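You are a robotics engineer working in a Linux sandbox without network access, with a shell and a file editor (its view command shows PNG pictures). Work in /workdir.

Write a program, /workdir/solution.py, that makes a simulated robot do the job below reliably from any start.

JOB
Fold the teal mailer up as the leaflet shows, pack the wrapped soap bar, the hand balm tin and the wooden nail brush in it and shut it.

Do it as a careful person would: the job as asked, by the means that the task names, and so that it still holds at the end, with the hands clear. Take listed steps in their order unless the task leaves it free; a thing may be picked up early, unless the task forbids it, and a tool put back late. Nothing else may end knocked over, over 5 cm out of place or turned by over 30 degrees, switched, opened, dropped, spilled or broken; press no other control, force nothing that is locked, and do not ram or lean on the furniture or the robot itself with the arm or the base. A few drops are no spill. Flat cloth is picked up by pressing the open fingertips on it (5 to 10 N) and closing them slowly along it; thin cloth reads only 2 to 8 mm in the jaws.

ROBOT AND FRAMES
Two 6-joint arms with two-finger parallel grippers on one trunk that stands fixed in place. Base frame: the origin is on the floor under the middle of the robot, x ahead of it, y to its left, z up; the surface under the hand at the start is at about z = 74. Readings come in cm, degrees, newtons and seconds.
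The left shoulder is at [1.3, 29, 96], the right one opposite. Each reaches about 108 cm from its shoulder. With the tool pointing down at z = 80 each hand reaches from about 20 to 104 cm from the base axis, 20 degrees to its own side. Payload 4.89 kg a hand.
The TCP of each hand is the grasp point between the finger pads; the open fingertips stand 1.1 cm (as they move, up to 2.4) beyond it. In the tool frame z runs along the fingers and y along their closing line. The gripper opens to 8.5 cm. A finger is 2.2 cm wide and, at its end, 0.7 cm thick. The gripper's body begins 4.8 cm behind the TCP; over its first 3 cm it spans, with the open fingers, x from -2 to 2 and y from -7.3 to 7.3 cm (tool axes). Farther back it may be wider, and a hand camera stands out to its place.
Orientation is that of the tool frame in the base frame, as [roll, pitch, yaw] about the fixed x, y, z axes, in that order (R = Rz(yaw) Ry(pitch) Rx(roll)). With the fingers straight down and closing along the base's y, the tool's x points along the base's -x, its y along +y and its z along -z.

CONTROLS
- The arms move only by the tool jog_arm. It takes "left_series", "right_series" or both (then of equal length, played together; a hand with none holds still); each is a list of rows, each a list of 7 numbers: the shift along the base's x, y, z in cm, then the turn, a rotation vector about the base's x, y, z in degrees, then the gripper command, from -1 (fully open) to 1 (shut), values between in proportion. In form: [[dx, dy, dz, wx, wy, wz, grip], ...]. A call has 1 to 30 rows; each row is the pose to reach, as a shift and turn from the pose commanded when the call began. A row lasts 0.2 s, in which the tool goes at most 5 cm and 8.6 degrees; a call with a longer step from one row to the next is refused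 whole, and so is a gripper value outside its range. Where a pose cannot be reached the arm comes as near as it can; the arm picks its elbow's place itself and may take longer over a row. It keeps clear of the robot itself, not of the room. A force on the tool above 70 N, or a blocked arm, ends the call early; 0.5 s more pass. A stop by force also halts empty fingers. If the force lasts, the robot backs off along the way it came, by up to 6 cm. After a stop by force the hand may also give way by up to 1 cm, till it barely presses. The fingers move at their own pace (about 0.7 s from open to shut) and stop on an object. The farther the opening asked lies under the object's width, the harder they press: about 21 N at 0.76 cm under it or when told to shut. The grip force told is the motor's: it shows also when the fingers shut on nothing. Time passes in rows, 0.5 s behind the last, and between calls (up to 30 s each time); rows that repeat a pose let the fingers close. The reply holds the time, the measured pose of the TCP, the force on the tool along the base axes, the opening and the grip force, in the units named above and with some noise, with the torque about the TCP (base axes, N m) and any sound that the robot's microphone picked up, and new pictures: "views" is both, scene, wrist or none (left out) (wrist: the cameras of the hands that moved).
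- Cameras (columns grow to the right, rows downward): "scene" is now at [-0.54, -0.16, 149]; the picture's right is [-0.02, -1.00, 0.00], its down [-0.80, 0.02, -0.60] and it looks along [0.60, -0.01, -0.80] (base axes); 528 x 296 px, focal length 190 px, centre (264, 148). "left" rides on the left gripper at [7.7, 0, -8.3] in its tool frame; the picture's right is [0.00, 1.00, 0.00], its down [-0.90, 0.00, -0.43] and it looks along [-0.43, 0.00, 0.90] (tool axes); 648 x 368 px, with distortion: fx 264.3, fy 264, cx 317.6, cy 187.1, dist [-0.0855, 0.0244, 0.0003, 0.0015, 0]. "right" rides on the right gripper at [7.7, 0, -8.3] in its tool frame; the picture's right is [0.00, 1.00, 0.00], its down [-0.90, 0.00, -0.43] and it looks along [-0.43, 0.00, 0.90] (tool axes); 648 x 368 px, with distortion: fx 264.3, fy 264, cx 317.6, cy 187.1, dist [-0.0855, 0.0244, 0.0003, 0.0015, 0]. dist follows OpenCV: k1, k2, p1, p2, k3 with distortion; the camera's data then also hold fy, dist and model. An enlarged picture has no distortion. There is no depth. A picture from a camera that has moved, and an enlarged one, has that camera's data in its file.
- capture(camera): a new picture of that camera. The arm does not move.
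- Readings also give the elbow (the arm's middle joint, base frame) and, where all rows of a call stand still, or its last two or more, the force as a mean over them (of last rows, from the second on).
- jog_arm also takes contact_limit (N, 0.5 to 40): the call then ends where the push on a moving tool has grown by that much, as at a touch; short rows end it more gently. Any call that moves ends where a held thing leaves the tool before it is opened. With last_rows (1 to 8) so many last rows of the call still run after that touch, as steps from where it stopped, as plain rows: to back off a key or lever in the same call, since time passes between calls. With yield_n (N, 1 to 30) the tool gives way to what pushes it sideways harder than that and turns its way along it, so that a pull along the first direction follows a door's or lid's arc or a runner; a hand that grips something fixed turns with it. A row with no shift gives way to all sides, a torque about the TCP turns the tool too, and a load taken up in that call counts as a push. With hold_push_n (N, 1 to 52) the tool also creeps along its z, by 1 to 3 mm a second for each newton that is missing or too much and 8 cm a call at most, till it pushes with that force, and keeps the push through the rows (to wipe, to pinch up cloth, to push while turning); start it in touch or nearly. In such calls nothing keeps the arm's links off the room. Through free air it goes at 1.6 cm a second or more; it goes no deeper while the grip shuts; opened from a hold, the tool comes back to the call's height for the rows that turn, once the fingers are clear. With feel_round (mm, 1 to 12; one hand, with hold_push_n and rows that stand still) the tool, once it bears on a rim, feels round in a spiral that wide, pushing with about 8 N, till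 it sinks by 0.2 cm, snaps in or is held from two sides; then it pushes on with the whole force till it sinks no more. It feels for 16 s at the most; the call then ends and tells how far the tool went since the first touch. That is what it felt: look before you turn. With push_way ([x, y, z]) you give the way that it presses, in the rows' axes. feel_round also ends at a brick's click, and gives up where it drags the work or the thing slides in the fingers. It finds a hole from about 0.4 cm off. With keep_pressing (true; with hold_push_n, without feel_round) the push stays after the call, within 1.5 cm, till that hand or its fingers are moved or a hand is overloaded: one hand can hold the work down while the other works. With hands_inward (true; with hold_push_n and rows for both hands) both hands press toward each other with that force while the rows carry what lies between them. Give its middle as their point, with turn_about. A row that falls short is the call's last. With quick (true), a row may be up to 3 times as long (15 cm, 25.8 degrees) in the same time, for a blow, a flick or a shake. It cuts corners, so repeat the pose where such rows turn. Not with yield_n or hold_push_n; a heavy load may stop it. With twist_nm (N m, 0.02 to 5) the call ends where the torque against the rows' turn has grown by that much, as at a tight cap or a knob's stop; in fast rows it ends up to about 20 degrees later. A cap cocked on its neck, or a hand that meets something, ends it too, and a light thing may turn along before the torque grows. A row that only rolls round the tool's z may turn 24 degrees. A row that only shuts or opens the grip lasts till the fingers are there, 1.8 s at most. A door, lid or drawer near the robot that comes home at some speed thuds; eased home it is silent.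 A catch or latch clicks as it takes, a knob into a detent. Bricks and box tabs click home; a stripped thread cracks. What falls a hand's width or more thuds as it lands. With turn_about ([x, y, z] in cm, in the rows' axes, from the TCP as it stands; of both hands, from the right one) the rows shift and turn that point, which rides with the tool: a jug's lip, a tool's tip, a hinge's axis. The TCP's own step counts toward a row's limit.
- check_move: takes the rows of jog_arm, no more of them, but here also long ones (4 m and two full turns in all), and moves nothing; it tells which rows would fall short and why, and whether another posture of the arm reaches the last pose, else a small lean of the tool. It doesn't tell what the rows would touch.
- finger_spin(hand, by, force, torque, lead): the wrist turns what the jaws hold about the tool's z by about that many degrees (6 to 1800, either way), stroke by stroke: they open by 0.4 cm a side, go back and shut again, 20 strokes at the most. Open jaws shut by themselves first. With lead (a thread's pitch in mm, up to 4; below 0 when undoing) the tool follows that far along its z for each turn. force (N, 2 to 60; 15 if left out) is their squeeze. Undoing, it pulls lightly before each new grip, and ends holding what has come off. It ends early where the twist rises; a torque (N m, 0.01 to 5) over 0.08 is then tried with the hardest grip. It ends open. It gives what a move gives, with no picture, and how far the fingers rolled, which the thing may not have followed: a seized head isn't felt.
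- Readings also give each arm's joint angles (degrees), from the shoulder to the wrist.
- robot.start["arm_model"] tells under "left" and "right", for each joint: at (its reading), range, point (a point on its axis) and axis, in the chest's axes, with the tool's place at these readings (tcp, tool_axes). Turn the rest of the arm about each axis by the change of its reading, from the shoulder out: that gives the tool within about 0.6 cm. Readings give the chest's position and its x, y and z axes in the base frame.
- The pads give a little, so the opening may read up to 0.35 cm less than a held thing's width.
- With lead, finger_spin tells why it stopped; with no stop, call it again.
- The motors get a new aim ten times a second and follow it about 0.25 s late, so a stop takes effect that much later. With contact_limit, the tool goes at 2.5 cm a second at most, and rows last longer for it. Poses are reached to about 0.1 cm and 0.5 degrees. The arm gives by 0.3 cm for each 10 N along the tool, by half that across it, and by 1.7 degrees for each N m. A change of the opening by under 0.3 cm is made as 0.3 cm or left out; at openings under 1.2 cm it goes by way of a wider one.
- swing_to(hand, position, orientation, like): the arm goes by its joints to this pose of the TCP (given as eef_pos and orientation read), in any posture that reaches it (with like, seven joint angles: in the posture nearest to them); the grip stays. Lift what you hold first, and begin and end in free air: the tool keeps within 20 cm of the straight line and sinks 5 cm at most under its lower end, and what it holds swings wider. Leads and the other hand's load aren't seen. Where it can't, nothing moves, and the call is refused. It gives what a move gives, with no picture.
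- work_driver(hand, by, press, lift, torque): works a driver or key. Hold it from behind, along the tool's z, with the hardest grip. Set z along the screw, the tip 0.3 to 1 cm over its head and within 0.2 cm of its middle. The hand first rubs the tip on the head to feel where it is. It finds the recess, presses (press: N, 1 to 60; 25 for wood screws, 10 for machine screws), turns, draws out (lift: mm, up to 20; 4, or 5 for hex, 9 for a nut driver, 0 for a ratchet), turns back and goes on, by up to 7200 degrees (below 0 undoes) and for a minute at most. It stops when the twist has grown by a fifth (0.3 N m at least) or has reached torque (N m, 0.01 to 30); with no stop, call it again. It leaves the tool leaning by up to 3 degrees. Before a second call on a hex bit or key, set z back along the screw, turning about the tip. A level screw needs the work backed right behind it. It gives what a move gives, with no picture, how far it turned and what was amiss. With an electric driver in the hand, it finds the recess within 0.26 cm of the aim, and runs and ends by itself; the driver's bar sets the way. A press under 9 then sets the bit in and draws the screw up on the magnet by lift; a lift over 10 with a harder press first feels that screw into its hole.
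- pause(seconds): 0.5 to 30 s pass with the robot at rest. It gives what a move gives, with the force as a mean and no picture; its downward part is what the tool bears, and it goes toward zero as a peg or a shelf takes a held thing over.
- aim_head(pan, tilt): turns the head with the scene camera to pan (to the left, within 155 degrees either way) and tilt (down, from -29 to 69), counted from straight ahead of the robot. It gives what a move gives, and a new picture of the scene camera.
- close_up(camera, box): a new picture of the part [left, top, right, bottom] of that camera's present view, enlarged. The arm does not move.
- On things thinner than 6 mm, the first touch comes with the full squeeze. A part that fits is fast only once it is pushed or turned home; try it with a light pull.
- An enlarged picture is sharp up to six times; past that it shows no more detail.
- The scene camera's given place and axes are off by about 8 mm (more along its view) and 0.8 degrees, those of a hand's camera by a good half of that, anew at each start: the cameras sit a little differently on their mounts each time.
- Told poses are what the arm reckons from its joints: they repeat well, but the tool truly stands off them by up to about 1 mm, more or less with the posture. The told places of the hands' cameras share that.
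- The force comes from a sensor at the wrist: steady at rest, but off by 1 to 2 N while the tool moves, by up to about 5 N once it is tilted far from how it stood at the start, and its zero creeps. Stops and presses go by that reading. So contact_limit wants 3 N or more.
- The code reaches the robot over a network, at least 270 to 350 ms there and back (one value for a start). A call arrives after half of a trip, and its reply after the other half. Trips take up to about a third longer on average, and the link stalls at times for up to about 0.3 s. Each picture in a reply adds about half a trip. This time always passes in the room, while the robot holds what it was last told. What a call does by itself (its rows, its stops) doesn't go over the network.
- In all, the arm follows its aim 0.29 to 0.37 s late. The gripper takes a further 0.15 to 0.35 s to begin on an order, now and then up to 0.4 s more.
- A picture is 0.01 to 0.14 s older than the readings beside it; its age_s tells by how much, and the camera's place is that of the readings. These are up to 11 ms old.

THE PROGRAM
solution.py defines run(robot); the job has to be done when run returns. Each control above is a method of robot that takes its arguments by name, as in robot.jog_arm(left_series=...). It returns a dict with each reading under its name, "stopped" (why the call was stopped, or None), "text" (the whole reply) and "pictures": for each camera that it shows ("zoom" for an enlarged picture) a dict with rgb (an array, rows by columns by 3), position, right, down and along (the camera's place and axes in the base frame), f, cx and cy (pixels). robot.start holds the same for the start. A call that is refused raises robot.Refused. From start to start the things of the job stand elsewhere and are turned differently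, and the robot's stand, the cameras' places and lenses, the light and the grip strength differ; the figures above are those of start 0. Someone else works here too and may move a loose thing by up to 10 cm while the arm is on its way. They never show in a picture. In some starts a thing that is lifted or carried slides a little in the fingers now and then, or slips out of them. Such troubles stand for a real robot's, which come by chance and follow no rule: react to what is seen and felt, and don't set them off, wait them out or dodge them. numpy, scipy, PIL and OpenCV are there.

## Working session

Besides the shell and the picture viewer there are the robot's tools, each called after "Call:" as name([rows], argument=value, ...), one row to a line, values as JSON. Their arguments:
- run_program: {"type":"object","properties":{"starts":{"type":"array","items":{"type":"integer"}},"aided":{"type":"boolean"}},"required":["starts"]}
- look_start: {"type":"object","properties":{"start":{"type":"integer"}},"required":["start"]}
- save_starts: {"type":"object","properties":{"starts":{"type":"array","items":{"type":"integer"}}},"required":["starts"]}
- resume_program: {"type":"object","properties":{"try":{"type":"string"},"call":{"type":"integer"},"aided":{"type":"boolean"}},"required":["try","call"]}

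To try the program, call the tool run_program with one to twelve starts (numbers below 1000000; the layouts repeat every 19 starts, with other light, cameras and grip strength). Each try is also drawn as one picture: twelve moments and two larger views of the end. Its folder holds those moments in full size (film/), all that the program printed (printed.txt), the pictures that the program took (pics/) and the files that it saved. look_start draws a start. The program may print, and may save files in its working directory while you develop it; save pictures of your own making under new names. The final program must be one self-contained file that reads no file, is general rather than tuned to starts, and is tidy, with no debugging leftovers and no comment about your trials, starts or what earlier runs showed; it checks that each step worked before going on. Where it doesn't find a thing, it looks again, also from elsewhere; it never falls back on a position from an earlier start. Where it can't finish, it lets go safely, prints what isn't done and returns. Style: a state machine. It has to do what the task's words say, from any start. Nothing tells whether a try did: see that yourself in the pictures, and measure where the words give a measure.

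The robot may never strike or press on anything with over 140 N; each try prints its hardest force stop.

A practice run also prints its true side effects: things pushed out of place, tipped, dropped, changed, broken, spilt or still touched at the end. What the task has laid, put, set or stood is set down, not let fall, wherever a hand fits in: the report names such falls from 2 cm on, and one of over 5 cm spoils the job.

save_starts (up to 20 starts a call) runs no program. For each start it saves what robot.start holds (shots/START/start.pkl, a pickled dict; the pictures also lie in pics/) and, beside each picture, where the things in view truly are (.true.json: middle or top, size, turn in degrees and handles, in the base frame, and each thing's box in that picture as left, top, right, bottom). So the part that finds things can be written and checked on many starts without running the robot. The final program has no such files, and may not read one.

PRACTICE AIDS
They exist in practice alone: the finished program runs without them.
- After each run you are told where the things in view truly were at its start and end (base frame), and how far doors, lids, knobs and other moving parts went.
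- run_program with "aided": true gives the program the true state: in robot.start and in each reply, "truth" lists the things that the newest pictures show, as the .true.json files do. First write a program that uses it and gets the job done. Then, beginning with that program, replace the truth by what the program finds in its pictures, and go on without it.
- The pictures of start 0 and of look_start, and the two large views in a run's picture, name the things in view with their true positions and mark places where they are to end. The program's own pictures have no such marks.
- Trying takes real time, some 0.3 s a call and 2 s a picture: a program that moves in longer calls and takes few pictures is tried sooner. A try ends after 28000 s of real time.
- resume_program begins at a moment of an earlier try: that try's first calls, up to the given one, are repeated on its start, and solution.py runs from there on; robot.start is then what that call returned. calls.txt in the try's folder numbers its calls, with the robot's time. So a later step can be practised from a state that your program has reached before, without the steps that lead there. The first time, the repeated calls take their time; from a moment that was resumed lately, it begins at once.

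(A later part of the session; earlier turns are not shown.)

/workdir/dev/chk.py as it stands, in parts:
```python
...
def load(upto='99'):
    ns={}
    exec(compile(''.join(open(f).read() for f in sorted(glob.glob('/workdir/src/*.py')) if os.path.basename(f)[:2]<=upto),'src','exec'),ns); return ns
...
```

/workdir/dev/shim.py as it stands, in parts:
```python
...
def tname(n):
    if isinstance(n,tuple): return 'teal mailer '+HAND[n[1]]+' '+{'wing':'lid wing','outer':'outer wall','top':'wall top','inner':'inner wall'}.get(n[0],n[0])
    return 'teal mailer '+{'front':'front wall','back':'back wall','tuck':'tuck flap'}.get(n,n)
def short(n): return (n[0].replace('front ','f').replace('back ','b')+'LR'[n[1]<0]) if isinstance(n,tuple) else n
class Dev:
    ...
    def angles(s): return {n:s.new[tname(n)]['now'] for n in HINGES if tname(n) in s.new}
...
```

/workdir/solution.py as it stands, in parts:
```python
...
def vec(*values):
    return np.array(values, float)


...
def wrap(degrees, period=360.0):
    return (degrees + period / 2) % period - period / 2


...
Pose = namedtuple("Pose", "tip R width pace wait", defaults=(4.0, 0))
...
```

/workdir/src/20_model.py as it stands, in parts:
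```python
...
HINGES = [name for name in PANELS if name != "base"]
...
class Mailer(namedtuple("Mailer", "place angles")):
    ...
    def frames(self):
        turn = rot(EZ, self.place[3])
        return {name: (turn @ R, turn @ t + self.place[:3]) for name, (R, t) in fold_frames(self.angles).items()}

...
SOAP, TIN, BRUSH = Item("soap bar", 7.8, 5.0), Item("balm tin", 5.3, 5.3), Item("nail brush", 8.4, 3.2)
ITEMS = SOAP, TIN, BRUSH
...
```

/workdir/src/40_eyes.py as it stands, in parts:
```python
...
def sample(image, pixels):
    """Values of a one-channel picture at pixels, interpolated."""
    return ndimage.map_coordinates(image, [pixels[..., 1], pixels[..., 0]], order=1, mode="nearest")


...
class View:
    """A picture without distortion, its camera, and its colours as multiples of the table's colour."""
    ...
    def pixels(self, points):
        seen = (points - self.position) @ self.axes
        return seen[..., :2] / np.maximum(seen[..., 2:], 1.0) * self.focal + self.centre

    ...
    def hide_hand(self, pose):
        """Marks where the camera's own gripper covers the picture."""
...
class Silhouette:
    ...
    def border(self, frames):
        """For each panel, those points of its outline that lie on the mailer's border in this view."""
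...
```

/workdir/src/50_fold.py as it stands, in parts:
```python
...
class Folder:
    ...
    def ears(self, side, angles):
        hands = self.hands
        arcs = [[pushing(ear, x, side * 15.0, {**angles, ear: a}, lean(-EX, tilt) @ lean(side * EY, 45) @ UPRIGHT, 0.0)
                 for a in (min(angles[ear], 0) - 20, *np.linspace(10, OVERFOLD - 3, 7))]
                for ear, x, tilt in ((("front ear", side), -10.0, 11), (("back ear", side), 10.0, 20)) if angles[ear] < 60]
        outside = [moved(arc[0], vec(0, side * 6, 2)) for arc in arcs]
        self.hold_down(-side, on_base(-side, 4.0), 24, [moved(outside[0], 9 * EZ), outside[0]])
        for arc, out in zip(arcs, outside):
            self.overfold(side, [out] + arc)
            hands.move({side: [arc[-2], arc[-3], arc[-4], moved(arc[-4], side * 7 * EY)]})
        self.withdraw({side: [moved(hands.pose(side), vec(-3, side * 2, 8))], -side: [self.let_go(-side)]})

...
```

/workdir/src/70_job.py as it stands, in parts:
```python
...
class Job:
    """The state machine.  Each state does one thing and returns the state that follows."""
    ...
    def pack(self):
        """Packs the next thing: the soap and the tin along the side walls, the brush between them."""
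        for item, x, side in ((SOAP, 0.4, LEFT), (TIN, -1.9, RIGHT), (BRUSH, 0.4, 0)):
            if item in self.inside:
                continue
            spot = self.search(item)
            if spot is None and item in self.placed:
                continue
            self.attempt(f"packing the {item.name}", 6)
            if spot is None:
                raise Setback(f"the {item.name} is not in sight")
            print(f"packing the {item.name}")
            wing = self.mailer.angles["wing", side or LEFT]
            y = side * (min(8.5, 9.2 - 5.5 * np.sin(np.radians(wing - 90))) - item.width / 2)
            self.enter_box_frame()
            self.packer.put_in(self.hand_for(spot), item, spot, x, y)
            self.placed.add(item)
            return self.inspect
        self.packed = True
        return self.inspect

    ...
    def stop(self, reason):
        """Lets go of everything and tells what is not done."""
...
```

```bash
cd /workdir && sed -i 's/(TIN, -1.9, RIGHT)/(TIN, -1.0, RIGHT)/' src/70_job.py && sed -i 's/for a in (min(angles\[ear\], 0) - 20,/for a in (min(angles[ear], 0) - 17,/' src/50_fold.py && cat > dev/x3.py <<'EOF'

# ---------------------------------------------------------------- dev: logging + checkpoints
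import zlib, base64, io, time as _time, traceback
RESUME=None
#RESUME#
_G=globals()
class _P(pickle.Pickler):
    def persistent_id(s,o):
        if isinstance(o,Dev): return ('dev',)
        if isinstance(o,type) and _G.get(o.__name__) is o and o.__module__==Job.__module__: return ('cls',o.__name__)
        if isinstance(o,Item): return ('item',ITEMS.index(o))
class _U(pickle.Unpickler):
    def persistent_load(s,p): return s.D if p[0]=='dev' else ITEMS[p[1]] if p[0]=='item' else _G[p[1]]
def dumps(o):
    f=io.BytesIO(); _P(f).dump(o); return zlib.compress(f.getvalue())
def loads(b,D=None):
    u=_U(io.BytesIO(zlib.decompress(b))); u.D=D; return u.load()
TN={SOAP:'wrapped soap bar',TIN:'hand balm tin',BRUSH:'wooden nail brush'}
_D=None
_vinit=View.__init__
def _vi(s,camera,picture,error,around):
    _vinit(s,camera,picture,error,around); s.raw=dict(camera=camera,picture=picture,error=np.array(error),around=around,n=_D.n if _D else 0,pose=None)
View.__init__=_vi
_hh=View.hide_hand
def _hh2(s,pose): _hh(s,pose); s.raw['pose']=tuple(pose)
View.hide_hand=_hh2
def unraw(r):
    v=View(r['camera'],r['picture'],r['error'],r['around'])
    if r['pose']: v.hide_hand(Pose(*r['pose']))
    return v
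def tplace(T):
    m=T['teal mailer']; return vec(*m['centre'][:2],73.95,wrap(m['yaw']+90))
def cmp_mailer(m,guess=None):
    T=_D.T
    if 'teal mailer' not in T: return f'{m.place} '+' '.join(f'{short(n)}={a:.0f}' for n,a in m.angles.items() if abs(a)>3)
    out=f'{m.place} d={m.place-tplace(T)} '
    for n,a in m.angles.items():
        t=T.get(tname(n),{}).get('now')
        if t is None: out+=f'{short(n)}={a:.0f}? ' if abs(a)>3 else ''
        elif abs(a)>3 or abs(t)>3: out+=f'{short(n)}={a:.0f}' + (f'({t:.0f}{"!" if abs(a-t)>6 else ""}) ' if abs(a-t)>1.5 else ' ')
    return out
_mm=measure_mailer
def measure_mailer(views,mailer,hinges):
    t=_time.process_time(); r=_mm(views,mailer,hinges)
    if _D:
        open(f'obs_{_D.n:04d}.pkl','wb').write(dumps(dict(views=[v.raw for v in views],guess=mailer,hinges=hinges,T=dict(_D.T),got=r)))
        print(f'    see {_time.process_time()-t:.1f}s',cmp_mailer(r) if r else None)
    return r
_fi=find_item
def find_item(view,item,grid,allowed,slack):
    r=_fi(view,item,grid,allowed,slack)
    if _D and slack<2:
        open(f'item_{_D.n:04d}_{item.name[:4]}.pkl','wb').write(dumps(dict(view=view.raw,item=item,corner=grid[0,0],allowed=allowed,slack=slack,T=dict(_D.T))))
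        t=_D.T.get(TN[item])
        print('    item',item.name,r and f'{r.point[:2]} {r.heading:.0f}',t and f"true {t['centre']} {t['yaw']}")
    return r
def run(robot):
    global _D
    D=_D=Dev(robot)
    if RESUME:
        job,name,D.n,T=loads(base64.b64decode(RESUME),D); D.T={**T,**D.T}
        job.hands.reply=robot.start if 'left_eef_pos' in robot.start else job.hands.reply
        fresh=Job.__new__(Job); 
        for k,v in Job(type('R',(),dict(start=job.hands.reply))).__dict__.items(): job.__dict__.setdefault(k,v)
        state=getattr(job,name)
    else:
        job=Job(D); state=job.survey
    if 'hook' in _G: state=hook(job,D,state)
    while state:
        job.hands.reply={k:v for k,v in job.hands.reply.items() if k!='pictures'}
        if job.eyes.head is not None: job.eyes.head.raw=None
        open(f'state_{D.n:04d}_{state.__name__}.pkl','wb').write(dumps((job,state.__name__,D.n,D.T)))
        if state.__name__ not in('inspect','fold'): print(f"[{D.n} t={job.hands.reply['time']:.0f}] {state.__name__}")
        elif state.__name__=='fold': print(f"[{D.n} t={job.hands.reply['time']:.0f}]",end=' ')
        if 'until' in _G and until(job,D,state): return
        was=state.__name__
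        try: state=state()
        except Setback as e: print(f'setback at {D.n}:',e); state=job.recover
        except GiveUp as e: job.stop(e); return
        if was=='calibrate': print('   ',cmp_mailer(job.mailer),*job.eyes.errors.values())
        if was=='survey' and job.mailer: print('   ',cmp_mailer(job.mailer),job.table and (job.table.front,job.table.left),*[f"{i.name[:4]}{s.point[:2]-(D.T[TN[i]]['centre'][:2] if TN[i] in D.T else 0)}" for i,s in job.spots.items()])
EOF
cat > dev/mk.sh <<'EOF'
#!/bin/bash
# usage: dev/mk.sh                 -> clean solution.py
#        dev/mk.sh dev [RUN CALL]  -> with logging, dev/hook.py, and the state of a run at a call
cd /workdir
if [ -z "$1" ]; then cat src/*.py > solution.py
else cat src/*.py dev/shim.py dev/x3.py dev/hook.py > solution.py
  if [ -n "$2" ]; then python3 - "$2" "$3" <<'PY'
import sys,glob,base64,os
f=sorted(glob.glob(f'/workdir/runs/{sys.argv[1]}*/state_{int(sys.argv[2]):04d}_*.pkl'),key=os.path.getmtime)[-1]; print(f)
s=open('/workdir/solution.py').read().replace('#RESUME#','RESUME=%r'%base64.b64encode(open(f,'rb').read()))
open('/workdir/solution.py','w').write(s)
PY
  fi
fi
python3 -c "import ast;ast.parse(open('solution.py').read())" && wc -l solution.py
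EOF
echo "" > dev/hook.py; dev/mk.sh dev; python3 -c "
import importlib.util
s=importlib.util.spec_from_file_location('s','solution.py'); m=importlib.util.module_from_spec(s); s.loader.exec_module(m); print('ok')"; cat shots/12/pics/*scene*.true.json | head -60; ls runs/054_start12; tail -5 runs/054_start12/calls.txt
```

```text
1713 solution.py
ok
{"time_s": 0.0, "things": [{"name": "teal mailer", "centre": [53.2, 3.0, 74.1], "size": [21.6, 13.3, 0.3], "yaw": -87.0, "tilt": 0, "foot_top_z": [74.0, 74.3], "box": [238, 134, 293, 161]}, {"name": "wrapped soap bar", "centre": [43.5, 34.6, 75.0], "size": [7.8, 5.0, 2.0], "yaw": -22.0, "tilt": 0, "foot_top_z": [74.0, 76.0], "box": [172, 150, 195, 172]}, {"name": "teal mailer inside", "top": [53.6, 3.0, 74.3], "size": [17.2, 10.6], "yaw": -87.0}, {"name": "hand balm tin", "centre": [64.5, -27.9, 74.9], "size": [5.3, 5.3, 1.9], "yaw": 95.0, "tilt": 0, "foot_top_z": [74.0, 75.9], "box": [332, 123, 345, 135]}, {"name": "wooden nail brush", "centre": [45.6, -28.2, 75.0], "size": [8.4, 3.2, 2.0], "yaw": -145.0, "tilt": 0, "foot_top_z": [74.0, 76.0], "box": [335, 156, 356, 177]}, {"name": "teal mailer left inner wall", "centre": [52.1, 24.2, 74.1], "handles": [[51.9, 26.6, 74.1]], "moves": "turns", "axis": [1.0, 0.05, 0.0], "pivot": [52.2, 21.0, 74.1], "now": 0.0, "shut_open": [90.0, 0.0], "box": [204, 134, 224, 159]}, {"name": "teal mailer left wall top", "centre": [52.2, 20.7, 74.1], "moves": "turns", "axis": [1.0, 0.05, 0.0], "pivot": [52.3, 20.3, 74.1], "now": 0.0, "shut_open": [90.0, 0.0], "box": [220, 134, 226, 159]}, {"name": "teal mailer left back ear", "centre": [62.2, 17.0, 74.1], "handles": [[61.7, 19.4, 74.1]], "moves": "turns", "axis": [1.0, 0.05, 0.0], "pivot": [62.6, 14.0, 74.1], "now": 0.0, "shut_open": [90.0, 0.0],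 "box": [227, 123, 243, 134]}, {"name": "teal mailer left outer wall", "centre": [52.4, 17.1, 74.1], "moves": "turns", "axis": [1.0, 0.05, 0.0], "pivot": [52.6, 13.8, 74.1], "now": 0.0, "shut_open": [90.0, 0.0], "box": [222, 133, 241, 161]}, {"name": "teal mailer left lid wing", "centre": [72.3, 16.2, 74.1], "handles": [[73.6, 18.6, 74.1]], "moves": "turns", "axis": [1.0, 0.05, 0.0], "pivot": [72.1, 13.7, 74.1], "now": 0.0, "shut_open": [90.0, 0.0], "box": [233, 103, 246, 122]}, {"name": "teal mailer left front ear", "centre": [42.7, 16.0, 74.1], "handles": [[43.0, 18.4, 74.1]], "moves": "turns", "axis": [1.0, 0.05, 0.0], "pivot": [42.7, 13.0, 74.1], "now": -0.0, "shut_open": [90.0, 0.0], "box": [222, 160, 239, 174]}, {"name": "teal mailer right inner wall", "centre": [54.3, -18.2, 74.1], "handles": [[54.4, -20.6, 74.1]], "moves": "turns", "axis": [-1.0, -0.05, 0.0], "pivot": [54.1, -15.0, 74.1], "now": 0.0, "shut_open": [90.0, 0.0], "box": [308, 136, 327, 161]}, {"name": "leaflet", "centre": [87.0, -32.5, 87.3], "size": [42.0, 19.3, 26.5], "yaw": -94.0, "tilt": 0, "foot_top_z": [74.0, 100.5], "box": [299, 34, 402, 115]}, {"name": "teal mailer right wall top", "centre": [54.1, -14.7, 74.1], "moves": "turns", "axis": [-1.0, -0.05, 0.0], "pivot": [54.1, -14.3, 74.1], "now": 0.0, "shut_open": [90.0, 0.0], "box": [307, 136, 311, 161]}, {"name": "teal mailer back wall", "centre": [63.1, 3.5, 74.1], "moves": "turns", "axis": [0.05, -1.0, 0.0], "pivot": [59.8, 3.4, 74.1], "now": -0.0, "shut_open": [90.0, 0.0], "box": [242, 122, 291, 135]}, {"name": "teal mailer right outer wall", "centre": [53.9, -11.1, 74.1], "moves": "turns", "axis": [-1.0, -0.05, 0.0], "pivot": [53.8, -7.8, 74.1], "now": 0.0, "shut_open": [90.0, 0.0], "box": [291, 135, 310, 162]}]}calls.txt
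film
film.png
obs_004_flat.pkl
obs_008_flat90.pkl
obs_012_flat180.pkl
obs_039_front.pkl
pics
printed.txt
solution.py
35 64.3 s jog_arm
36 68.9 s jog_arm
37 69.4 s capture
38 69.9 s capture
39 70.5 s close_up
```

Call:
run_program(starts=[12,2], aided=true)

```text
start 12: the program ran to its end; ended at 680 s after 245 calls; force stops 0; side effects: gift box left side is still touched; gift box left inner is still touched; gift box left roll is still touched; picture: runs/055_start12/film.png
truly, at the start (base frame, cm): teal mailer middle [53.2, 3.0, 74.1], turned -87.0 degrees; wrapped soap bar middle [43.5, 34.6, 75.0], turned -22.0 degrees; teal mailer inside top [53.6, 3.0, 74.3], turned -87.0 degrees; hand balm tin middle [64.5, -27.9, 74.9], turned 95.0 degrees; wooden nail brush middle [45.6, -28.2, 75.0], turned -145.0 degrees; teal mailer left inner wall middle [52.1, 24.2, 74.1], turned to 0.0 degrees (shut 90.0, open 0.0); teal mailer left wall top middle [52.2, 20.7, 74.1], turned to 0.0 degrees (shut 90.0, open 0.0); teal mailer left back ear middle [62.2, 17.0, 74.1], turned to 0.0 degrees (shut 90.0, open 0.0); teal mailer left outer wall middle [52.4, 17.1, 74.1], turned to 0.0 degrees (shut 90.0, open 0.0); teal mailer left lid wing middle [72.3, 16.2, 74.1], turned to 0.0 degrees (shut 90.0, open 0.0); teal mailer left front ear middle [42.7, 16.0, 74.1], turned to -0.0 degrees (shut 90.0, open 0.0); teal mailer right inner wall middle [54.3, -18.2, 74.1], turned to 0.0 degrees (shut 90.0, open 0.0); leaflet middle [87.0, -32.5, 87.3], turned -94.0 degrees; teal mailer right wall top middle [54.1, -14.7, 74.1], turned to 0.0 degrees (shut 90.0, open 0.0); teal mailer back wall middle [63.1, 3.5, 74.1], turned to -0.0 degrees (shut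 90.0, open 0.0); teal mailer right outer wall middle [53.9, -11.1, 74.1], turned to 0.0 degrees (shut 90.0, open 0.0)
truly, at the end (base frame, cm): teal mailer middle [41.7, 28.9, 101.9], turned -91.0 degrees; wrapped soap bar middle [42.9, 35.2, 75.0], turned -25.0 degrees; teal mailer inside top [42.1, 28.9, 102.0], turned -91.0 degrees; hand balm tin middle [64.5, -27.9, 74.9], turned 95.0 degrees; wooden nail brush middle [43.0, -31.9, 75.0], turned -145.0 degrees; teal mailer left inner wall middle [42.9, 36.7, 108.9], turned to 109.4 degrees (shut 90.0, open 0.0); teal mailer left outer wall middle [42.5, 39.5, 106.9], turned to 81.3 degrees (shut 90.0, open 0.0); teal mailer left front ear middle [38.7, 38.7, 107.6], turned to 88.4 degrees (shut 90.0, open 0.0); teal mailer left wall top middle [43.2, 39.4, 110.4], turned to 14.7 degrees (shut 90.0, open 0.0); teal mailer front wall middle [35.5, 28.3, 106.2], turned to 85.5 degrees (shut 90.0, open 0.0); teal mailer back wall middle [49.1, 28.4, 103.9], turned to 85.5 degrees (shut 90.0, open 0.0); teal mailer left lid wing middle [51.1, 38.6, 115.4], turned to 18.0 degrees (shut 90.0, open 0.0); teal mailer lid middle [51.5, 26.8, 113.2], turned to 0.0 degrees (shut 90.0, open 0.0); teal mailer right front ear middle [38.1, 17.3, 104.0], turned to 77.4 degrees (shut 90.0, open 0.0); teal mailer right back ear middle [46.6, 16.0, 102.3], turned to 46.2 degrees (shut 90.0, open 0.0); teal mailer tuck flap middle [53.8, 25.3, 122.1], turned to 0.0 degrees (shut 90.0, open 0.0)
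truly, parts that move: teal mailer left inner wall turns from 90 (shut) to 0 (open) degrees: 0 at the start, 0 to 120 on the way, 109.4 at the end; teal mailer left wall top turns from 90 (shut) to 0 (open) degrees: 0 at the start, 0 to 57.5 on the way, 14.7 at the end; teal mailer left back ear turns from 90 (shut) to 0 (open) degrees: 0 at the start, -35.8 to 135.9 on the way, 88.4 at the end; teal mailer left outer wall turns from 90 (shut) to 0 (open) degrees: 0 at the start, 0 to 92.6 on the way, 81.3 at the end; teal mailer left lid wing turns from 90 (shut) to 0 (open) degrees: 0 at the start, 0 to 45.3 on the way, 18 at the end; teal mailer left front ear turns from 90 (shut) to 0 (open) degrees: -0 at the start, -18.5 to 135.9 on the way, 88.4 at the end; teal mailer right inner wall turns from 90 (shut) to 0 (open) degrees: 0 at the start, 0 to 8.5 on the way, 1.4 at the end; teal mailer right wall top turns from 90 (shut) to 0 (open) degrees: 0 at the start, -0.4 to 12.1 on the way, 1 at the end
.01 -0.17] 
[43 t=82] folding: front wall
    see 1.0s [53.71  3.14 73.96  1.63] d=[ 0.11 -0.06  0.01 -0.37] front=81 fearL=-3 fearR=-3 
[59 t=128] folding: front wall
    see 1.0s [53.73  3.15 73.96  1.64] d=[ 0.13 -0.05  0.01 -0.36] front=84 fearL=-6 fearR=-5 
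[72 t=166] folding: lid's raising
    see 0.8s [54.    2.99 73.96 -0.03] d=[ 0.2  -0.01  0.01 -0.03] front=84 back=28 lid=1(7) fearL=-6 wingL=25(23) innerL=-3(-0) fearR=-6 
[87 t=213] folding: back wall
    see 1.0s [53.79  2.97 73.96  0.6 ] d=[ 0.19  0.07  0.01 -0.4 ] front=84 back=80(147!) tuck=4(-0) fearL=-6 bearL=-9 wingL=25(23) innerL=-4(0) fearR=-6 bearR=-9 
[99 t=251] folding: back wall
    see 1.0s [53.79  2.98 73.96  0.62] d=[ 0.09  0.08  0.01 -0.38] front=82(84) back=87(150!) tuck=5(-0) fearL=-6 bearL=-14 wingL=22(19) innerL=-4(0) fearR=-6 bearR=-14 
[111 t=290] folding: front wall
    see 1.0s [54.88  4.14 73.96  5.58] d=[ 0.18  0.04  0.01 -0.42] front=84 back=67 fearL=-6 bearL=-11 wingL=22(19) innerL=-5(0) fearR=-5 bearR=-12 
[124 t=326] folding: back wall
    see 1.0s [54.88  4.15 73.96  5.54] d=[ 0.18  0.05  0.01 -0.46] front=81(84) back=89(151!) tuck=4(0) fearL=-5 bearL=-17 wingL=20(18) innerL=-5(0) fearR=-6 bearR=-16 
[136 t=365] folding: left ears
    see 0.8s [54.91  4.15 73.96  5.58] d=[ 0.11  0.05  0.01 -0.42] front=82 back=85 tuck=3(0) fearL=81(78) bearL=81(78) wingL=20(18) innerL=-6(0!) fearR=-6 bearR=-16 
[151 t=412] folding: right ears
    see 0.8s [54.89  4.16 73.96  5.54] d=[ 0.09  0.06  0.01 -0.46] front=82 back=82 tuck=3(0) fearL=81(77) bearL=81(78) wingL=21(18) topL=3(0) innerL=-7(0!) fearR=80(78) bearR=81(78) innerR=-4(0) 
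[166 t=458] folding: left outer wall
    see 0.6s [54.92  4.13 73.96  5.69] d=[ 0.12  0.03  0.01 -0.31] front=79 back=79 tuck=4(0) fearL=82(78) bearL=82(78) wingL=20(18) outerL=51 topL=5(1) innerL=-4(1) fearR=80(78) bearR=81(78) innerR=-4(0) 
[182 t=505] folding: right outer wall
    see 0.7s [54.96  4.16 73.96  5.59] d=[ 0.06  0.06  0.01 -0.41] front=78 back=78 tuck=4(0) fearL=83(77) bearL=81(78) wingL=21(18) outerL=50 topL=5(1) fearR=80(78) bearR=82(78) outerR=50 topR=4(1) 
[198 t=553] folding: left inner wall
    see 5.0s None
    see 5.1s None
    see 5.0s None
    see 5.0s None
    see 5.5s None
    see 5.2s None
    see 5.5s None
    see 4.9s None
    see 5.2s None
stopped, as making out the mailer failed 8 times: the mailer is not folded; the nail brush is not packed; the balm tin is not packed; the soap bar is not packed; the lid is not shut

start 2: the program ran to its end; ended at 616 s after 236 calls; force stops 0; side effects: gift box left side is still touched; gift box left roll is still touched; gift box left inner is still touched; picture: runs/055_start2/film.png
truly, at the start (base frame, cm): teal mailer middle [68.5, 2.0, 74.1], turned -30.0 degrees; wrapped soap bar middle [65.8, 32.8, 75.0], turned -166.0 degrees; teal mailer inside top [68.7, 2.3, 74.3], turned -30.0 degrees; hand balm tin middle [55.6, -24.7, 74.9], turned 30.0 degrees; wooden nail brush middle [75.5, -34.4, 75.0], turned -91.0 degrees; teal mailer left back ear middle [61.5, 17.1, 74.1], turned to 0.0 degrees (shut 90.0, open 0.0); teal mailer left lid wing middle [67.6, 25.2, 74.1], turned to 0.0 degrees (shut 90.0, open 0.0); teal mailer left wall top middle [53.1, 10.7, 74.1], turned to 0.0 degrees (shut 90.0, open 0.0); teal mailer left outer wall middle [56.2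, 8.9, 74.1], turned to 0.0 degrees (shut 90.0, open 0.0); teal mailer left inner wall middle [50.0, 12.4, 74.1], turned to 0.0 degrees (shut 90.0, open 0.0); teal mailer lid middle [78.1, 19.1, 74.1], turned to 0.0 degrees (shut 90.0, open 0.0); teal mailer back wall middle [73.3, 10.6, 74.1], turned to -0.0 degrees (shut 90.0, open 0.0); teal mailer right front ear middle [75.4, -13.2, 74.1], turned to -0.0 degrees (shut 90.0, open 0.0); teal mailer tuck flap middle [82.8, 27.3, 74.1], turned to -0.0 degrees (shut 90.0, open 0.0); teal mailer front wall middle [63.6, -6.6, 74.1], turned to 0.0 degrees (shut 90.0, open 0.0); teal mailer left front ear middle [51.9, 0.1, 74.1], turned to -0.0 degrees (shut 90.0, open 0.0)
truly, at the end (base frame, cm): teal mailer middle [41.1, 26.5, 102.9], turned -90.0 degrees; wrapped soap bar middle [65.8, 32.8, 75.0], turned -166.0 degrees; hand balm tin middle [55.2, -33.0, 74.9], turned 30.0 degrees; wooden nail brush middle [75.5, -34.4, 75.0], turned -91.0 degrees; teal mailer left front ear middle [40.3, 37.0, 108.0], turned to 90.0 degrees (shut 90.0, open 0.0); teal mailer left inner wall middle [43.4, 36.7, 105.7], turned to 121.0 degrees (shut 90.0, open 0.0); teal mailer left outer wall middle [43.2, 37.3, 105.4], turned to 90.4 degrees (shut 90.0, open 0.0); teal mailer left wall top middle [45.4, 37.0, 108.0], turned to 58.5 degrees (shut 90.0, open 0.0); teal mailer front wall middle [37.9, 26.5, 109.8], turned to 85.4 degrees (shut 90.0, open 0.0); teal mailer left lid wing middle [55.1, 38.5, 108.3], turned to 20.8 degrees (shut 90.0, open 0.0); teal mailer back wall middle [48.5, 26.5, 100.9], turned to 84.8 degrees (shut 90.0, open 0.0); teal mailer lid middle [55.6, 26.5, 107.6], turned to -1.7 degrees (shut 90.0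, open 0.0); teal mailer right front ear middle [40.3, 15.4, 108.0], turned to 77.8 degrees (shut 90.0, open 0.0); teal mailer tuck flap middle [62.5, 26.5, 114.0], turned to 0.0 degrees (shut 90.0, open 0.0); teal mailer right back ear middle [46.8, 14.1, 102.4], turned to 50.1 degrees (shut 90.0, open 0.0); teal mailer right outer wall middle [41.5, 12.5, 103.2], turned to 9.7 degrees (shut 90.0, open 0.0)
truly, parts that move: teal mailer left back ear turns from 90 (shut) to 0 (open) degrees: 0 at the start, -30.8 to 133.7 on the way, 89.9 at the end; teal mailer left lid wing turns from 90 (shut) to 0 (open) degrees: 0 at the start, 0 to 43.7 on the way, 20.8 at the end; teal mailer left wall top turns from 90 (shut) to 0 (open) degrees: 0 at the start, 0 to 58.5 on the way, 58.5 at the end; teal mailer left outer wall turns from 90 (shut) to 0 (open) degrees: 0 at the start, 0 to 92.5 on the way, 90.4 at the end; teal mailer left inner wall turns from 90 (shut) to 0 (open) degrees: 0 at the start, 0 to 121 on the way, 121 at the end; teal mailer lid turns from 90 (shut) to 0 (open) degrees: 0 at the start, -1.7 to 6.7 on the way, -1.7 at the end; teal mailer back wall turns from 90 (shut) to 0 (open) degrees: -0 at the start, -0 to 149.5 on the way, 84.8 at the end; teal mailer right front ear turns from 90 (shut) to 0 (open) degrees: -0 at the start, -25.1 to 136.9 on the way, 77.8 at the end
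0.66 74.01  3.51] d=[-0.22  0.26  0.06 -0.49]  (np.float64(45.0), np.float64(60.0)) soap[ 0.14 -0.06] balm[-0.2   0.38] nail[-0.12  0.02]
[47 t=111] arrange
[47 t=111] calibrate
    [62.49  0.48 74.01  3.85] d=[-0.01  0.08  0.06 -0.15]  [-1.36  1.5   0.39  0.51  0.7   0.17] [-0.41  0.26 -0.39  0.26 -0.19 -0.05] [ 0.67 -0.22  0.25 -0.09  0.33  0.24]
    see 0.4s [62.48  0.49 74.01  3.82] d=[-0.02  0.09  0.06 -0.18] 
[58 t=122] folding: front wall
    see 1.1s [62.8   0.6  74.01  2.84] d=[-0.1  -0.    0.06 -0.16] front=82 fearL=-7 fearR=-6 
[74 t=166] folding: front wall
      # 81 STOP stopped in row 4 (left hand): the held thing left the tool; 
    see 1.1s [62.86  0.59 74.01  2.85] d=[-0.04 -0.01  0.06 -0.15] front=86 fearL=-10 fearR=-9 
[88 t=202] folding: lid's raising
    see 0.8s [63.1   0.46 74.01  1.45] d=[ 0.    0.06  0.06 -0.55] front=85 back=29 lid=-0(7!) fearL=-10 wingL=22 fearR=-9 
[103 t=246] folding: back wall
    see 1.0s [62.59  0.36 74.01  2.93] d=[-0.01  0.06  0.06 -0.07] front=85 back=79(147!) tuck=3(0) fearL=-9 bearL=-9 wingL=24(22) fearR=-9 bearR=-7 
[115 t=284] folding: back wall
    see 0.9s [62.58  0.36 74.01  2.86] d=[-0.02  0.06  0.06 -0.14] front=84 back=86(150!) tuck=4(0) fearL=-9 bearL=-13 wingL=23(21) innerL=-3(0) fearR=-9 bearR=-12 
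[127 t=322] folding: left ears
    see 0.8s [62.6   0.36 74.01  2.93] d=[ 0.    0.06  0.06 -0.07] front=83 back=83 tuck=4(0) fearL=77 bearL=77(76) wingL=23(21) innerL=-4(0) fearR=-9 bearR=-11 
[142 t=364] folding: right ears
    see 0.8s [62.63  0.36 74.01  2.98] d=[-0.07  0.06  0.06 -0.02] front=82 back=82 tuck=4(0) fearL=77 bearL=78(76) wingL=23(21) topL=4(0) innerL=-5(0) fearR=80(78) bearR=81(77) 
[157 t=408] folding: left outer wall
    see 0.6s [62.64  0.35 74.01  2.88] d=[-0.06  0.05  0.06 -0.12] front=79 back=77 fearL=78 bearL=79(77) wingL=23(21) outerL=49 topL=5(1) fearR=80(78) bearR=80(77) 
[173 t=452] folding: right outer wall
    see 0.7s [62.68  0.39 74.01  2.9 ] d=[-0.02  0.09  0.06 -0.1 ] front=79 back=76 fearL=79(77) bearL=78(76) wingL=23(21) outerL=49 topL=5(1) fearR=80(78) bearR=80(77) outerR=50 topR=4(1) 
[189 t=496] folding: left inner wall
    see 5.4s None
    see 5.3s None
    see 4.6s None
    see 4.9s None
    see 4.9s None
    see 5.0s None
    see 5.0s None
    see 5.0s None
    see 5.2s None
stopped, as making out the mailer failed 8 times: the mailer is not folded; the nail brush is not packed; the balm tin is not packed; the soap bar is not packed; the lid is not shut
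```

View /workdir/runs/055_start12/film.png

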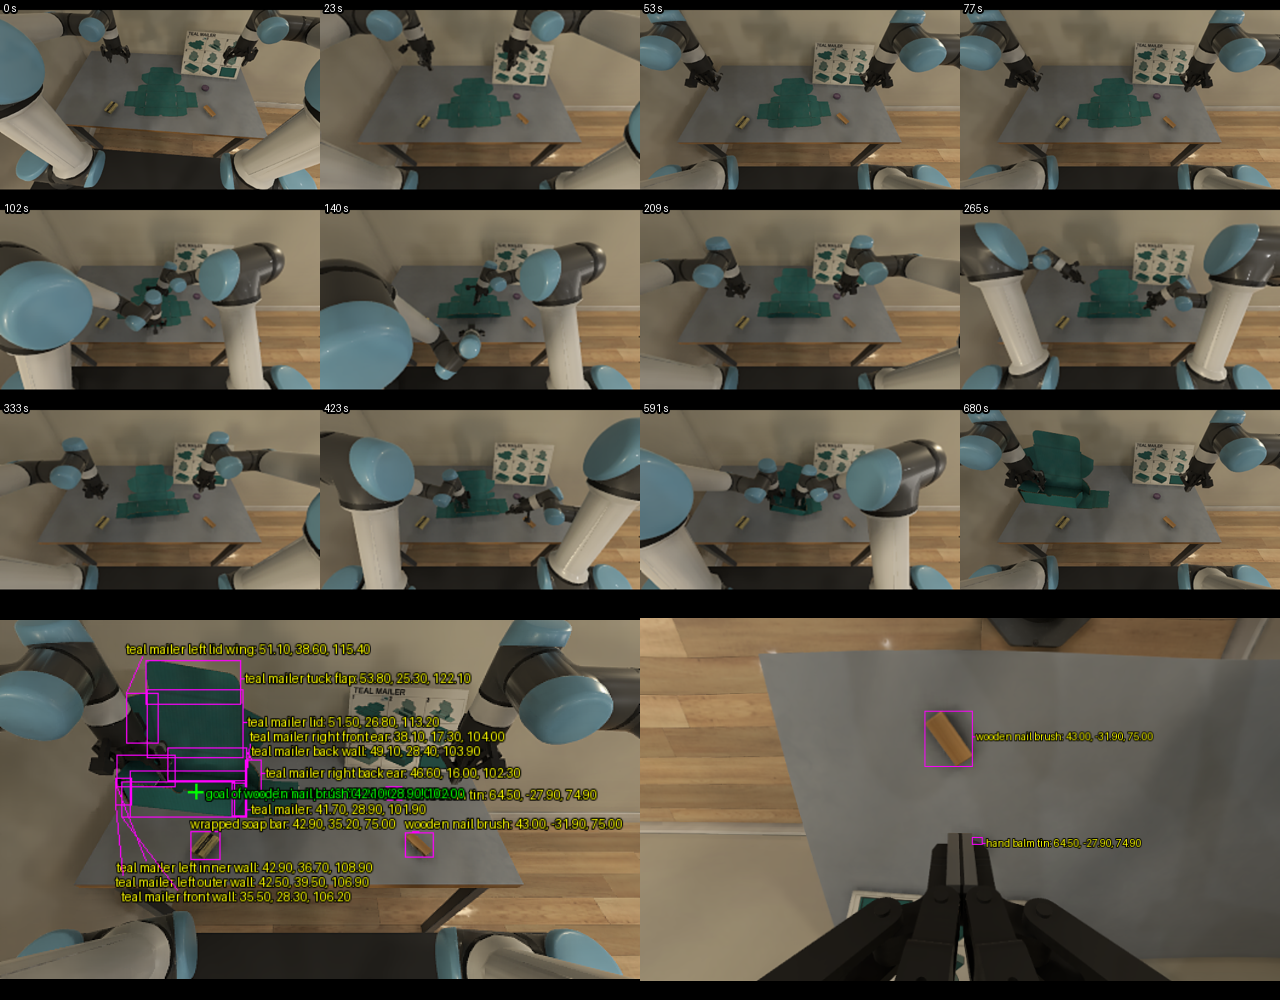

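```bash
cd /workdir; head -22 runs/055_start12/printed.txt; head -22 runs/055_start2/printed.txt; sed -n 196,216p runs/055_start12/calls.txt; ls runs/055_start12 | head -80 | tr '\n' ' '; diff <(sed -n '/def roll_side/,/def press_home/p' src/50_fold.py) <(sed -n '/def roll_side/,/def press_home/p' dev/src_053/*fold*.py)
```

```text
[0 t=0] survey
    [54.05  4.03 74.    3.15] d=[0.85 1.03 0.05 0.15]  None
[3 t=4] gauge
[6 t=15] calibrate
    [53.35  3.   73.96  2.83] d=[ 0.15  0.    0.01 -0.17]  [-0.28  0.92  0.19  0.19  0.75  0.12] [-0.49  0.59  0.93  0.4  -0.56  0.46] [-0.1   0.48  0.05 -0.01 -0.13 -0.4 ]
[13 t=23] survey
    [53.39  3.   73.96  2.79] d=[ 0.19 -0.    0.01 -0.21]  (np.float64(31.0), np.float64(69.0)) soap[ 0.38 -0.33] balm[0.56 0.09] nail[0.36 0.31]
[16 t=31] arrange
putting the soap bar aside
    item soap bar [44.06 34.41] -23 true [43.5, 34.6, 75.0] -22.0
      # 22 left hand out of reach, approached as far as the arm can: row 4 (row 4: the arm would meet the robot's body; short by 1.2 cm and 0.0 degrees)
setback at 22: a move ended early: out of reach
[22 t=44] recover
      # 23 left hand out of reach, approached as far as the arm can: row 2 (row 2: the arm would meet the robot's body; short by 1.4 cm and 0.0 degrees)
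setback at 23: a move ended early: out of reach
[23 t=45] recover
[24 t=49] survey
    [53.39  3.   73.96  2.77] d=[ 0.19  0.    0.01 -0.23]  (np.float64(31.0), np.float64(69.0)) soap[ 0.46 -0.35] balm[0.5  0.02] nail[0.36 0.31]
[27 t=53] arrange
putting the nail brush aside
    item nail brush [ 46.08 -27.89] 35 true [45.6, -28.2, 75.0] -145.0
[36 t=73] survey
[0 t=0] survey
    [69.3   1.99 74.   60.61] d=[ 0.8  -0.01  0.05  0.61]  None
[3 t=4] gauge
[6 t=15] calibrate
    [68.42  2.04 74.01 60.31] d=[-0.08  0.04  0.06  0.31]  [-1.21  1.81  0.08  0.58  0.54  0.51] [-0.16  0.09 -0.38  0.11 -0.41 -0.18] [ 0.53 -0.2   0.25 -0.05  0.52  0.29]
[13 t=23] survey
    [68.31  2.13 74.01 60.02] d=[-0.19  0.13  0.06  0.02]  (np.float64(45.0), np.float64(60.0)) soap[ 0.16 -0.03] balm[-0.1   0.32] nail[-0.12  0.02]
[16 t=29] arrange
putting the balm tin aside
    item balm tin [ 55.88 -24.69] 0 true [55.6, -24.7, 74.9] 30.0
[25 t=49] survey
    [68.3   2.14 74.01 60.02] d=[-0.2   0.14  0.06  0.02]  (np.float64(45.0), np.float64(60.0)) soap[ 0.15 -0.04] balm[-0.2   0.38] nail[-0.12  0.02]
[28 t=53] arrange
sliding the blank
[32 t=70] survey
    [63.56 -0.34 74.01 18.95] d=[-0.24  0.16  0.06 -0.05]  (np.float64(45.0), np.float64(60.0)) soap[ 0.14 -0.06] balm[-0.2   0.38] nail[-0.02  0.03]
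[35 t=75] arrange
sliding the blank
[38 t=89] survey
    [62.64  0.36 74.01  7.33] d=[-0.26  0.16  0.06 -0.67]  (np.float64(45.0), np.float64(60.0)) soap[ 0.1  -0.04] balm[-0.2   0.38] nail[-0.12  0.02]
[41 t=93] arrange
sliding the blank
196 553.6 s capture
197 554.3 s capture
198 555.0 s close_up
199 559.8 s jog_arm
200 564.4 s jog_arm
201 567.0 s jog_arm
202 571.9 s jog_arm
203 575.4 s jog_arm
204 578.0 s jog_arm
205 583.1 s jog_arm
206 585.6 s jog_arm
207 590.5 s jog_arm
208 595.2 s jog_arm
209 599.0 s jog_arm
210 599.4 s capture
211 600.0 s capture
212 600.6 s close_up
213 607.6 s jog_arm
214 608.0 s capture
215 608.6 s capture
216 609.2 s close_up
calls.txt film film.png item_0018_soap.pkl item_0029_nail.pkl obs_0043.pkl obs_0059.pkl obs_0072.pkl obs_0087.pkl obs_0099.pkl obs_0111.pkl obs_0124.pkl obs_0136.pkl obs_0151.pkl obs_0166.pkl obs_0182.pkl obs_0198.pkl obs_0212.pkl obs_0216.pkl obs_0220.pkl obs_0224.pkl obs_0228.pkl obs_0232.pkl obs_0236.pkl obs_0240.pkl obs_0244.pkl pics printed.txt solution.py state_0000_survey.pkl state_0003_gauge.pkl state_0006_calibrate.pkl state_0013_survey.pkl state_0016_arrange.pkl state_0022_recover.pkl state_0023_recover.pkl state_0024_survey.pkl state_0027_arrange.pkl state_0036_survey.pkl state_0039_arrange.pkl state_0039_inspect.pkl state_0043_fold.pkl state_0055_inspect.pkl state_0059_fold.pkl state_0068_inspect.pkl state_0072_fold.pkl state_0083_inspect.pkl state_0087_fold.pkl state_0095_inspect.pkl state_0099_fold.pkl state_0107_inspect.pkl state_0111_fold.pkl state_0120_inspect.pkl state_0124_fold.pkl state_0132_inspect.pkl state_0136_fold.pkl state_0147_inspect.pkl state_0151_fold.pkl state_0162_inspect.pkl state_0166_fold.pkl state_0178_inspect.pkl state_0182_fold.pkl state_0194_inspect.pkl state_0198_fold.pkl state_0208_inspect.pkl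 state_0212_inspect.pkl state_0216_inspect.pkl state_0220_inspect.pkl state_0224_inspect.pkl state_0228_inspect.pkl state_0232_inspect.pkl state_0236_inspect.pkl state_0240_inspect.pkl 1,2c1
<     def roll_side(self, side, angles):
<         """Rolls the inner wall over the ears and pinches it against the outer wall, its tabs at their slots."""
---
>     def roll_side(self, side, square):
4c3
<         hinges = [(name, side) for name in ("outer", "top", "inner")]
---
>         outer, top, inner = ((name, side) for name in ("outer", "top", "inner"))
6,7c5,6
<         def rolling(state, down, tilt, width=None, pace=0.5, wait=0):
<             """One fingertip so far down the inner wall; with no width, the other one on the outer wall."""
---
>         def pushing(angles, down, tilt, width=None, pace=0.5, wait=0):
>             """The inner fingertip on the inner wall, so far down from its crease; with no width, the other one on the outer wall."""
10c9
<             point, _ = outside_of(hinges[2], -0.5, side * (INNER_Y + down), dict(zip(hinges, state)))
---
>             point, _ = outside_of(inner, -0.5, side * (INNER_Y + down), dict(zip((outer, top, inner), angles)))
15,22c14,27
<         start = moved(rolling((33, 0, 0), 2.0, 48, 4.5), vec(0, side * 1.0, 0), 2.0)
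<         self.hold_down(-side, on_base(-side), 24, [moved(start, vec(0, side * 7, 8)), moved(start, vec(0, side * 7, 0.5))])
<         over = [rolling(state, 2.0, 48, 4.5, 1.5) for state in
<                 ((50, 0, 0), (65, 0, 0), (80, 0, 0), (90, 5, 5), (90, 20, 20), (90, 30, 38))]
<         inward = [rolling((90, top, inner), 5.6, tilt, pace=1.0) for top, inner, tilt in
<                   ((72, 24, 26), (76, 35, 15), (80, 47, 5), (84, 58, 0), (86, 68, 0))]
<         hands.move({side: [start, *over, rolling((90, 33, 52), 1.8, 48)]})
<         hands.move({side: [rolling((90, 70, 24), 2.0, 44), *inward]})
---
>         start = moved(pushing((33, 0, 0), 2.0, 48, 4.5), vec(0, side * 1.0, 0), 2.0)
>         self.hold_down(-side, self.on_base(-side), 24, [moved(start, vec(0, side * 9, 10)), moved(start, vec(0, side * 7, 0.5))])
>         hands.move({side: [start] + [pushing(angles, 2.0, 48, 4.5, 1.5) for angles in
>                                      ((50, 0, 0), (65, 0, 0), (80, 0, 0), (90, 5, 5), (90, 20, 20), (90, 30, 38))]
>                     + [pushing((90, 33, 52), 1.8, 48)]})
>         DBG('rolled')
>         if square:
>             hands.lift(-side)
>             self.square_walls(-side)
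>             DBG('drawn')
>         hands.move({side: [pushing((90, 70, 24), 2.0, 44)]
>                     + [pushing((90, *angles), 5.6, tilt, pace=1.0) for *angles, tilt in
>                        ((72, 24, 26), (76, 35, 15), (80, 47, 5), (84, 58, 0), (86, 68, 0))]})
>         DBG('half')
24,25c29,31
<         pinch = rolling((90, 72, 106), 5.25, 0, 1.15, 0.25, 1)
<         hands.move({side: [rolling((90, 80, 88), 5.45, 0), pinch, moved(pinch, wait=5, width=0.3), moved(pinch, wait=4)]})
---
>         pinch = pushing((90, 72, 106), 5.25, 0, 1.15, 0.25, 1)
>         hands.move({side: [pushing((90, 80, 88), 5.45, 0), pinch, moved(pinch, wait=5, width=0.3), moved(pinch, wait=4)]})
>         DBG('nearly')
26a33
>         DBG('slid')
30c37
<     def press_home(self, side, angles):
---
>     def press_home(self, side):
```

```bash
cd /workdir && cat > dev/ld.py <<'EOF'
import sys,glob,types,os
sys.path.insert(0,'/workdir/dev')
_src=''.join(open(f).read() for f in sorted(glob.glob('/workdir/src/*.py')))+open('/workdir/dev/shim.py').read()+open('/workdir/dev/x3.py').read()
exec(compile(_src,'all','exec'),globals())
def rundir(r): return sorted(glob.glob(f'/workdir/runs/{r}*'))[0]
def obs(r,n): return loads(open(f'{rundir(r)}/obs_{n:04d}.pkl','rb').read())
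def allobs(r): return [(int(f[-8:-4]),loads(open(f,'rb').read())) for f in sorted(glob.glob(rundir(r)+'/obs_*.pkl'))]
def tangles(T): return {n:T[tname(n)]['now'] for n in HINGES if tname(n) in T}
def overlay(sh,m):
    im=np.clip(sh.view.colour*130,0,255).astype(np.uint8)[...,::-1].copy(); im[sh.view.hidden>0]//=2
    F=m.frames(); B=sh.border(F)
    for n,(R,t) in F.items():
        P=sh.view.pixels(B[n]@R.T+t)
        for (u,v),d in zip(P,sample(sh.distance,P)): cv2.circle(im,(int(u*8),int(v*8)),6,(0,255,255) if abs(d)<1 else (0,0,255) if d>0 else (255,100,0),-1,shift=3)
    return cv2.resize(im,(648,368))
def sheet(ims,cols=3,path='/workdir/dev/m.png'):
    ims=list(ims); ims+=[ims[0]*0]*(-len(ims)%cols)
    cv2.imwrite(path,np.vstack([np.hstack(ims[i:i+cols]) for i in range(0,len(ims),cols)]))
EOF
cat > dev/a1.py <<'EOF'
from ld import *
for r in sys.argv[1:]:
    for n,o in allobs(r):
        A=tangles(o['T']); print(n,' '.join(f'{short(k)}={a:.1f}' for k,a in A.items() if abs(a)>2))
EOF
cd dev; python3 a1.py 055_start12 055_start2 | grep -v "^2[1-4]"; sed -n '/def square_walls/,/def roll_side/p' src_053/*fold*.py; sed -n 22,30p ../runs/055_start12/printed.txt
```

```text
43 
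59 front=81.0 fearL=-3.2 fearR=-3.2
72 front=84.2 fearL=-5.7 fearR=-5.7
87 front=84.1 back=27.7 lid=6.7 fearL=-5.7 wingL=22.8 fearR=-5.7
99 front=84.1 back=147.4 fearL=-5.7 bearL=-9.0 wingL=22.9 fearR=-5.7 bearR=-9.0
111 front=84.1 back=149.9 fearL=-5.7 bearL=-13.7 wingL=19.1 fearR=-5.7 bearR=-13.7
124 front=84.3 back=67.0 fearL=-5.6 bearL=-10.5 wingL=19.1 fearR=-5.6 bearR=-10.5
136 front=84.3 back=150.6 fearL=-5.6 bearL=-16.0 wingL=18.0 fearR=-5.6 bearR=-16.0
151 front=81.8 back=85.0 fearL=77.5 bearL=77.7 wingL=18.0 fearR=-5.6 bearR=-16.0
166 front=81.5 back=83.7 fearL=77.4 bearL=77.7 wingL=18.0 fearR=77.8 bearR=78.2
182 front=78.5 back=79.7 fearL=77.6 bearL=78.5 wingL=18.0 outerL=49.5 fearR=77.8 bearR=78.2
198 front=77.7 back=78.4 fearL=77.4 bearL=77.7 wingL=18.0 outerL=49.5 fearR=77.8 bearR=78.2 outerR=50.0
58 
74 front=81.2 fearL=-6.5 fearR=-6.5
88 front=85.0 fearL=-9.2 fearR=-9.2
103 front=84.9 back=27.9 lid=6.7 fearL=-9.2 wingL=21.9 fearR=-9.2
115 front=84.9 back=146.8 fearL=-9.2 bearL=-7.8 wingL=22.1 fearR=-9.2 bearR=-7.8
127 front=84.9 back=149.5 fearL=-9.2 bearL=-12.1 wingL=20.8 fearR=-9.2 bearR=-12.1
142 front=82.1 back=83.2 fearL=76.5 bearL=75.6 wingL=20.8 fearR=-9.2 bearR=-12.1
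157 front=81.3 back=83.2 fearL=76.5 bearL=75.6 wingL=20.8 fearR=78.3 bearR=77.1
173 front=78.2 back=77.6 fearL=77.2 bearL=76.7 wingL=20.8 outerL=49.2 fearR=78.3 bearR=77.1
189 front=78.0 back=76.3 fearL=77.0 bearL=75.6 wingL=20.8 outerL=48.9 fearR=78.3 bearR=77.1 outerR=50.2
203 front=85.3 back=85.2 fearL=88.1 bearL=88.1 wingL=20.8 outerL=79.5 topL=15.4 innerL=106.6 fearR=77.9 bearR=46.2 outerR=43.0
207 front=85.4 back=85.3 fearL=88.2 bearL=88.2 wingL=20.8 outerL=80.1 topL=16.2 innerL=106.6 fearR=77.9 bearR=46.5 outerR=43.0
    def square_walls(self, side):
        """Draws the front and back wall upright by bearing on the corners of one side's ears and closing the fingers."""
        hands = self.hands
        spot = Pose(vec(0, side * 11.3, 6.9), aim(-EZ, side * EY), 8.4)
        hands.move({side: [moved(hands.pose(side), 10 * EZ), moved(spot, 4 * EZ), moved(spot, 0.4 * EZ, wait=1)]})
        DBG('over ears')
        hands.press(side, 8, rows=7)
        on = hands.pose(side)
        hands.press(side, 8, rows=0, then=[moved(on, vec(0, 0, -0.2 * k), width=8.4 - 1.2 * k, wait=1) for k in (1, 2, 3)])

    def roll_side(self, side, square):
[36 t=73] survey
    [53.39  3.   73.96  2.76] d=[ 0.19  0.    0.01 -0.24]  (np.float64(31.0), np.float64(69.0)) soap[ 0.47 -0.34] balm[0.5  0.02] nail[0.36 0.43]
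[39 t=77] arrange
    see 0.4s [53.31  3.   73.96  2.83] d=[ 0.11  0.    0.01 -0.17] 
[43 t=82] folding: front wall
    see 1.0s [53.71  3.14 73.96  1.63] d=[ 0.11 -0.06  0.01 -0.37] front=81 fearL=-3 fearR=-3 
[59 t=128] folding: front wall
    see 1.0s [53.73  3.15 73.96  1.64] d=[ 0.13 -0.05  0.01 -0.36] front=84 fearL=-6 fearR=-5 
[72 t=166] folding: lid's raising
```

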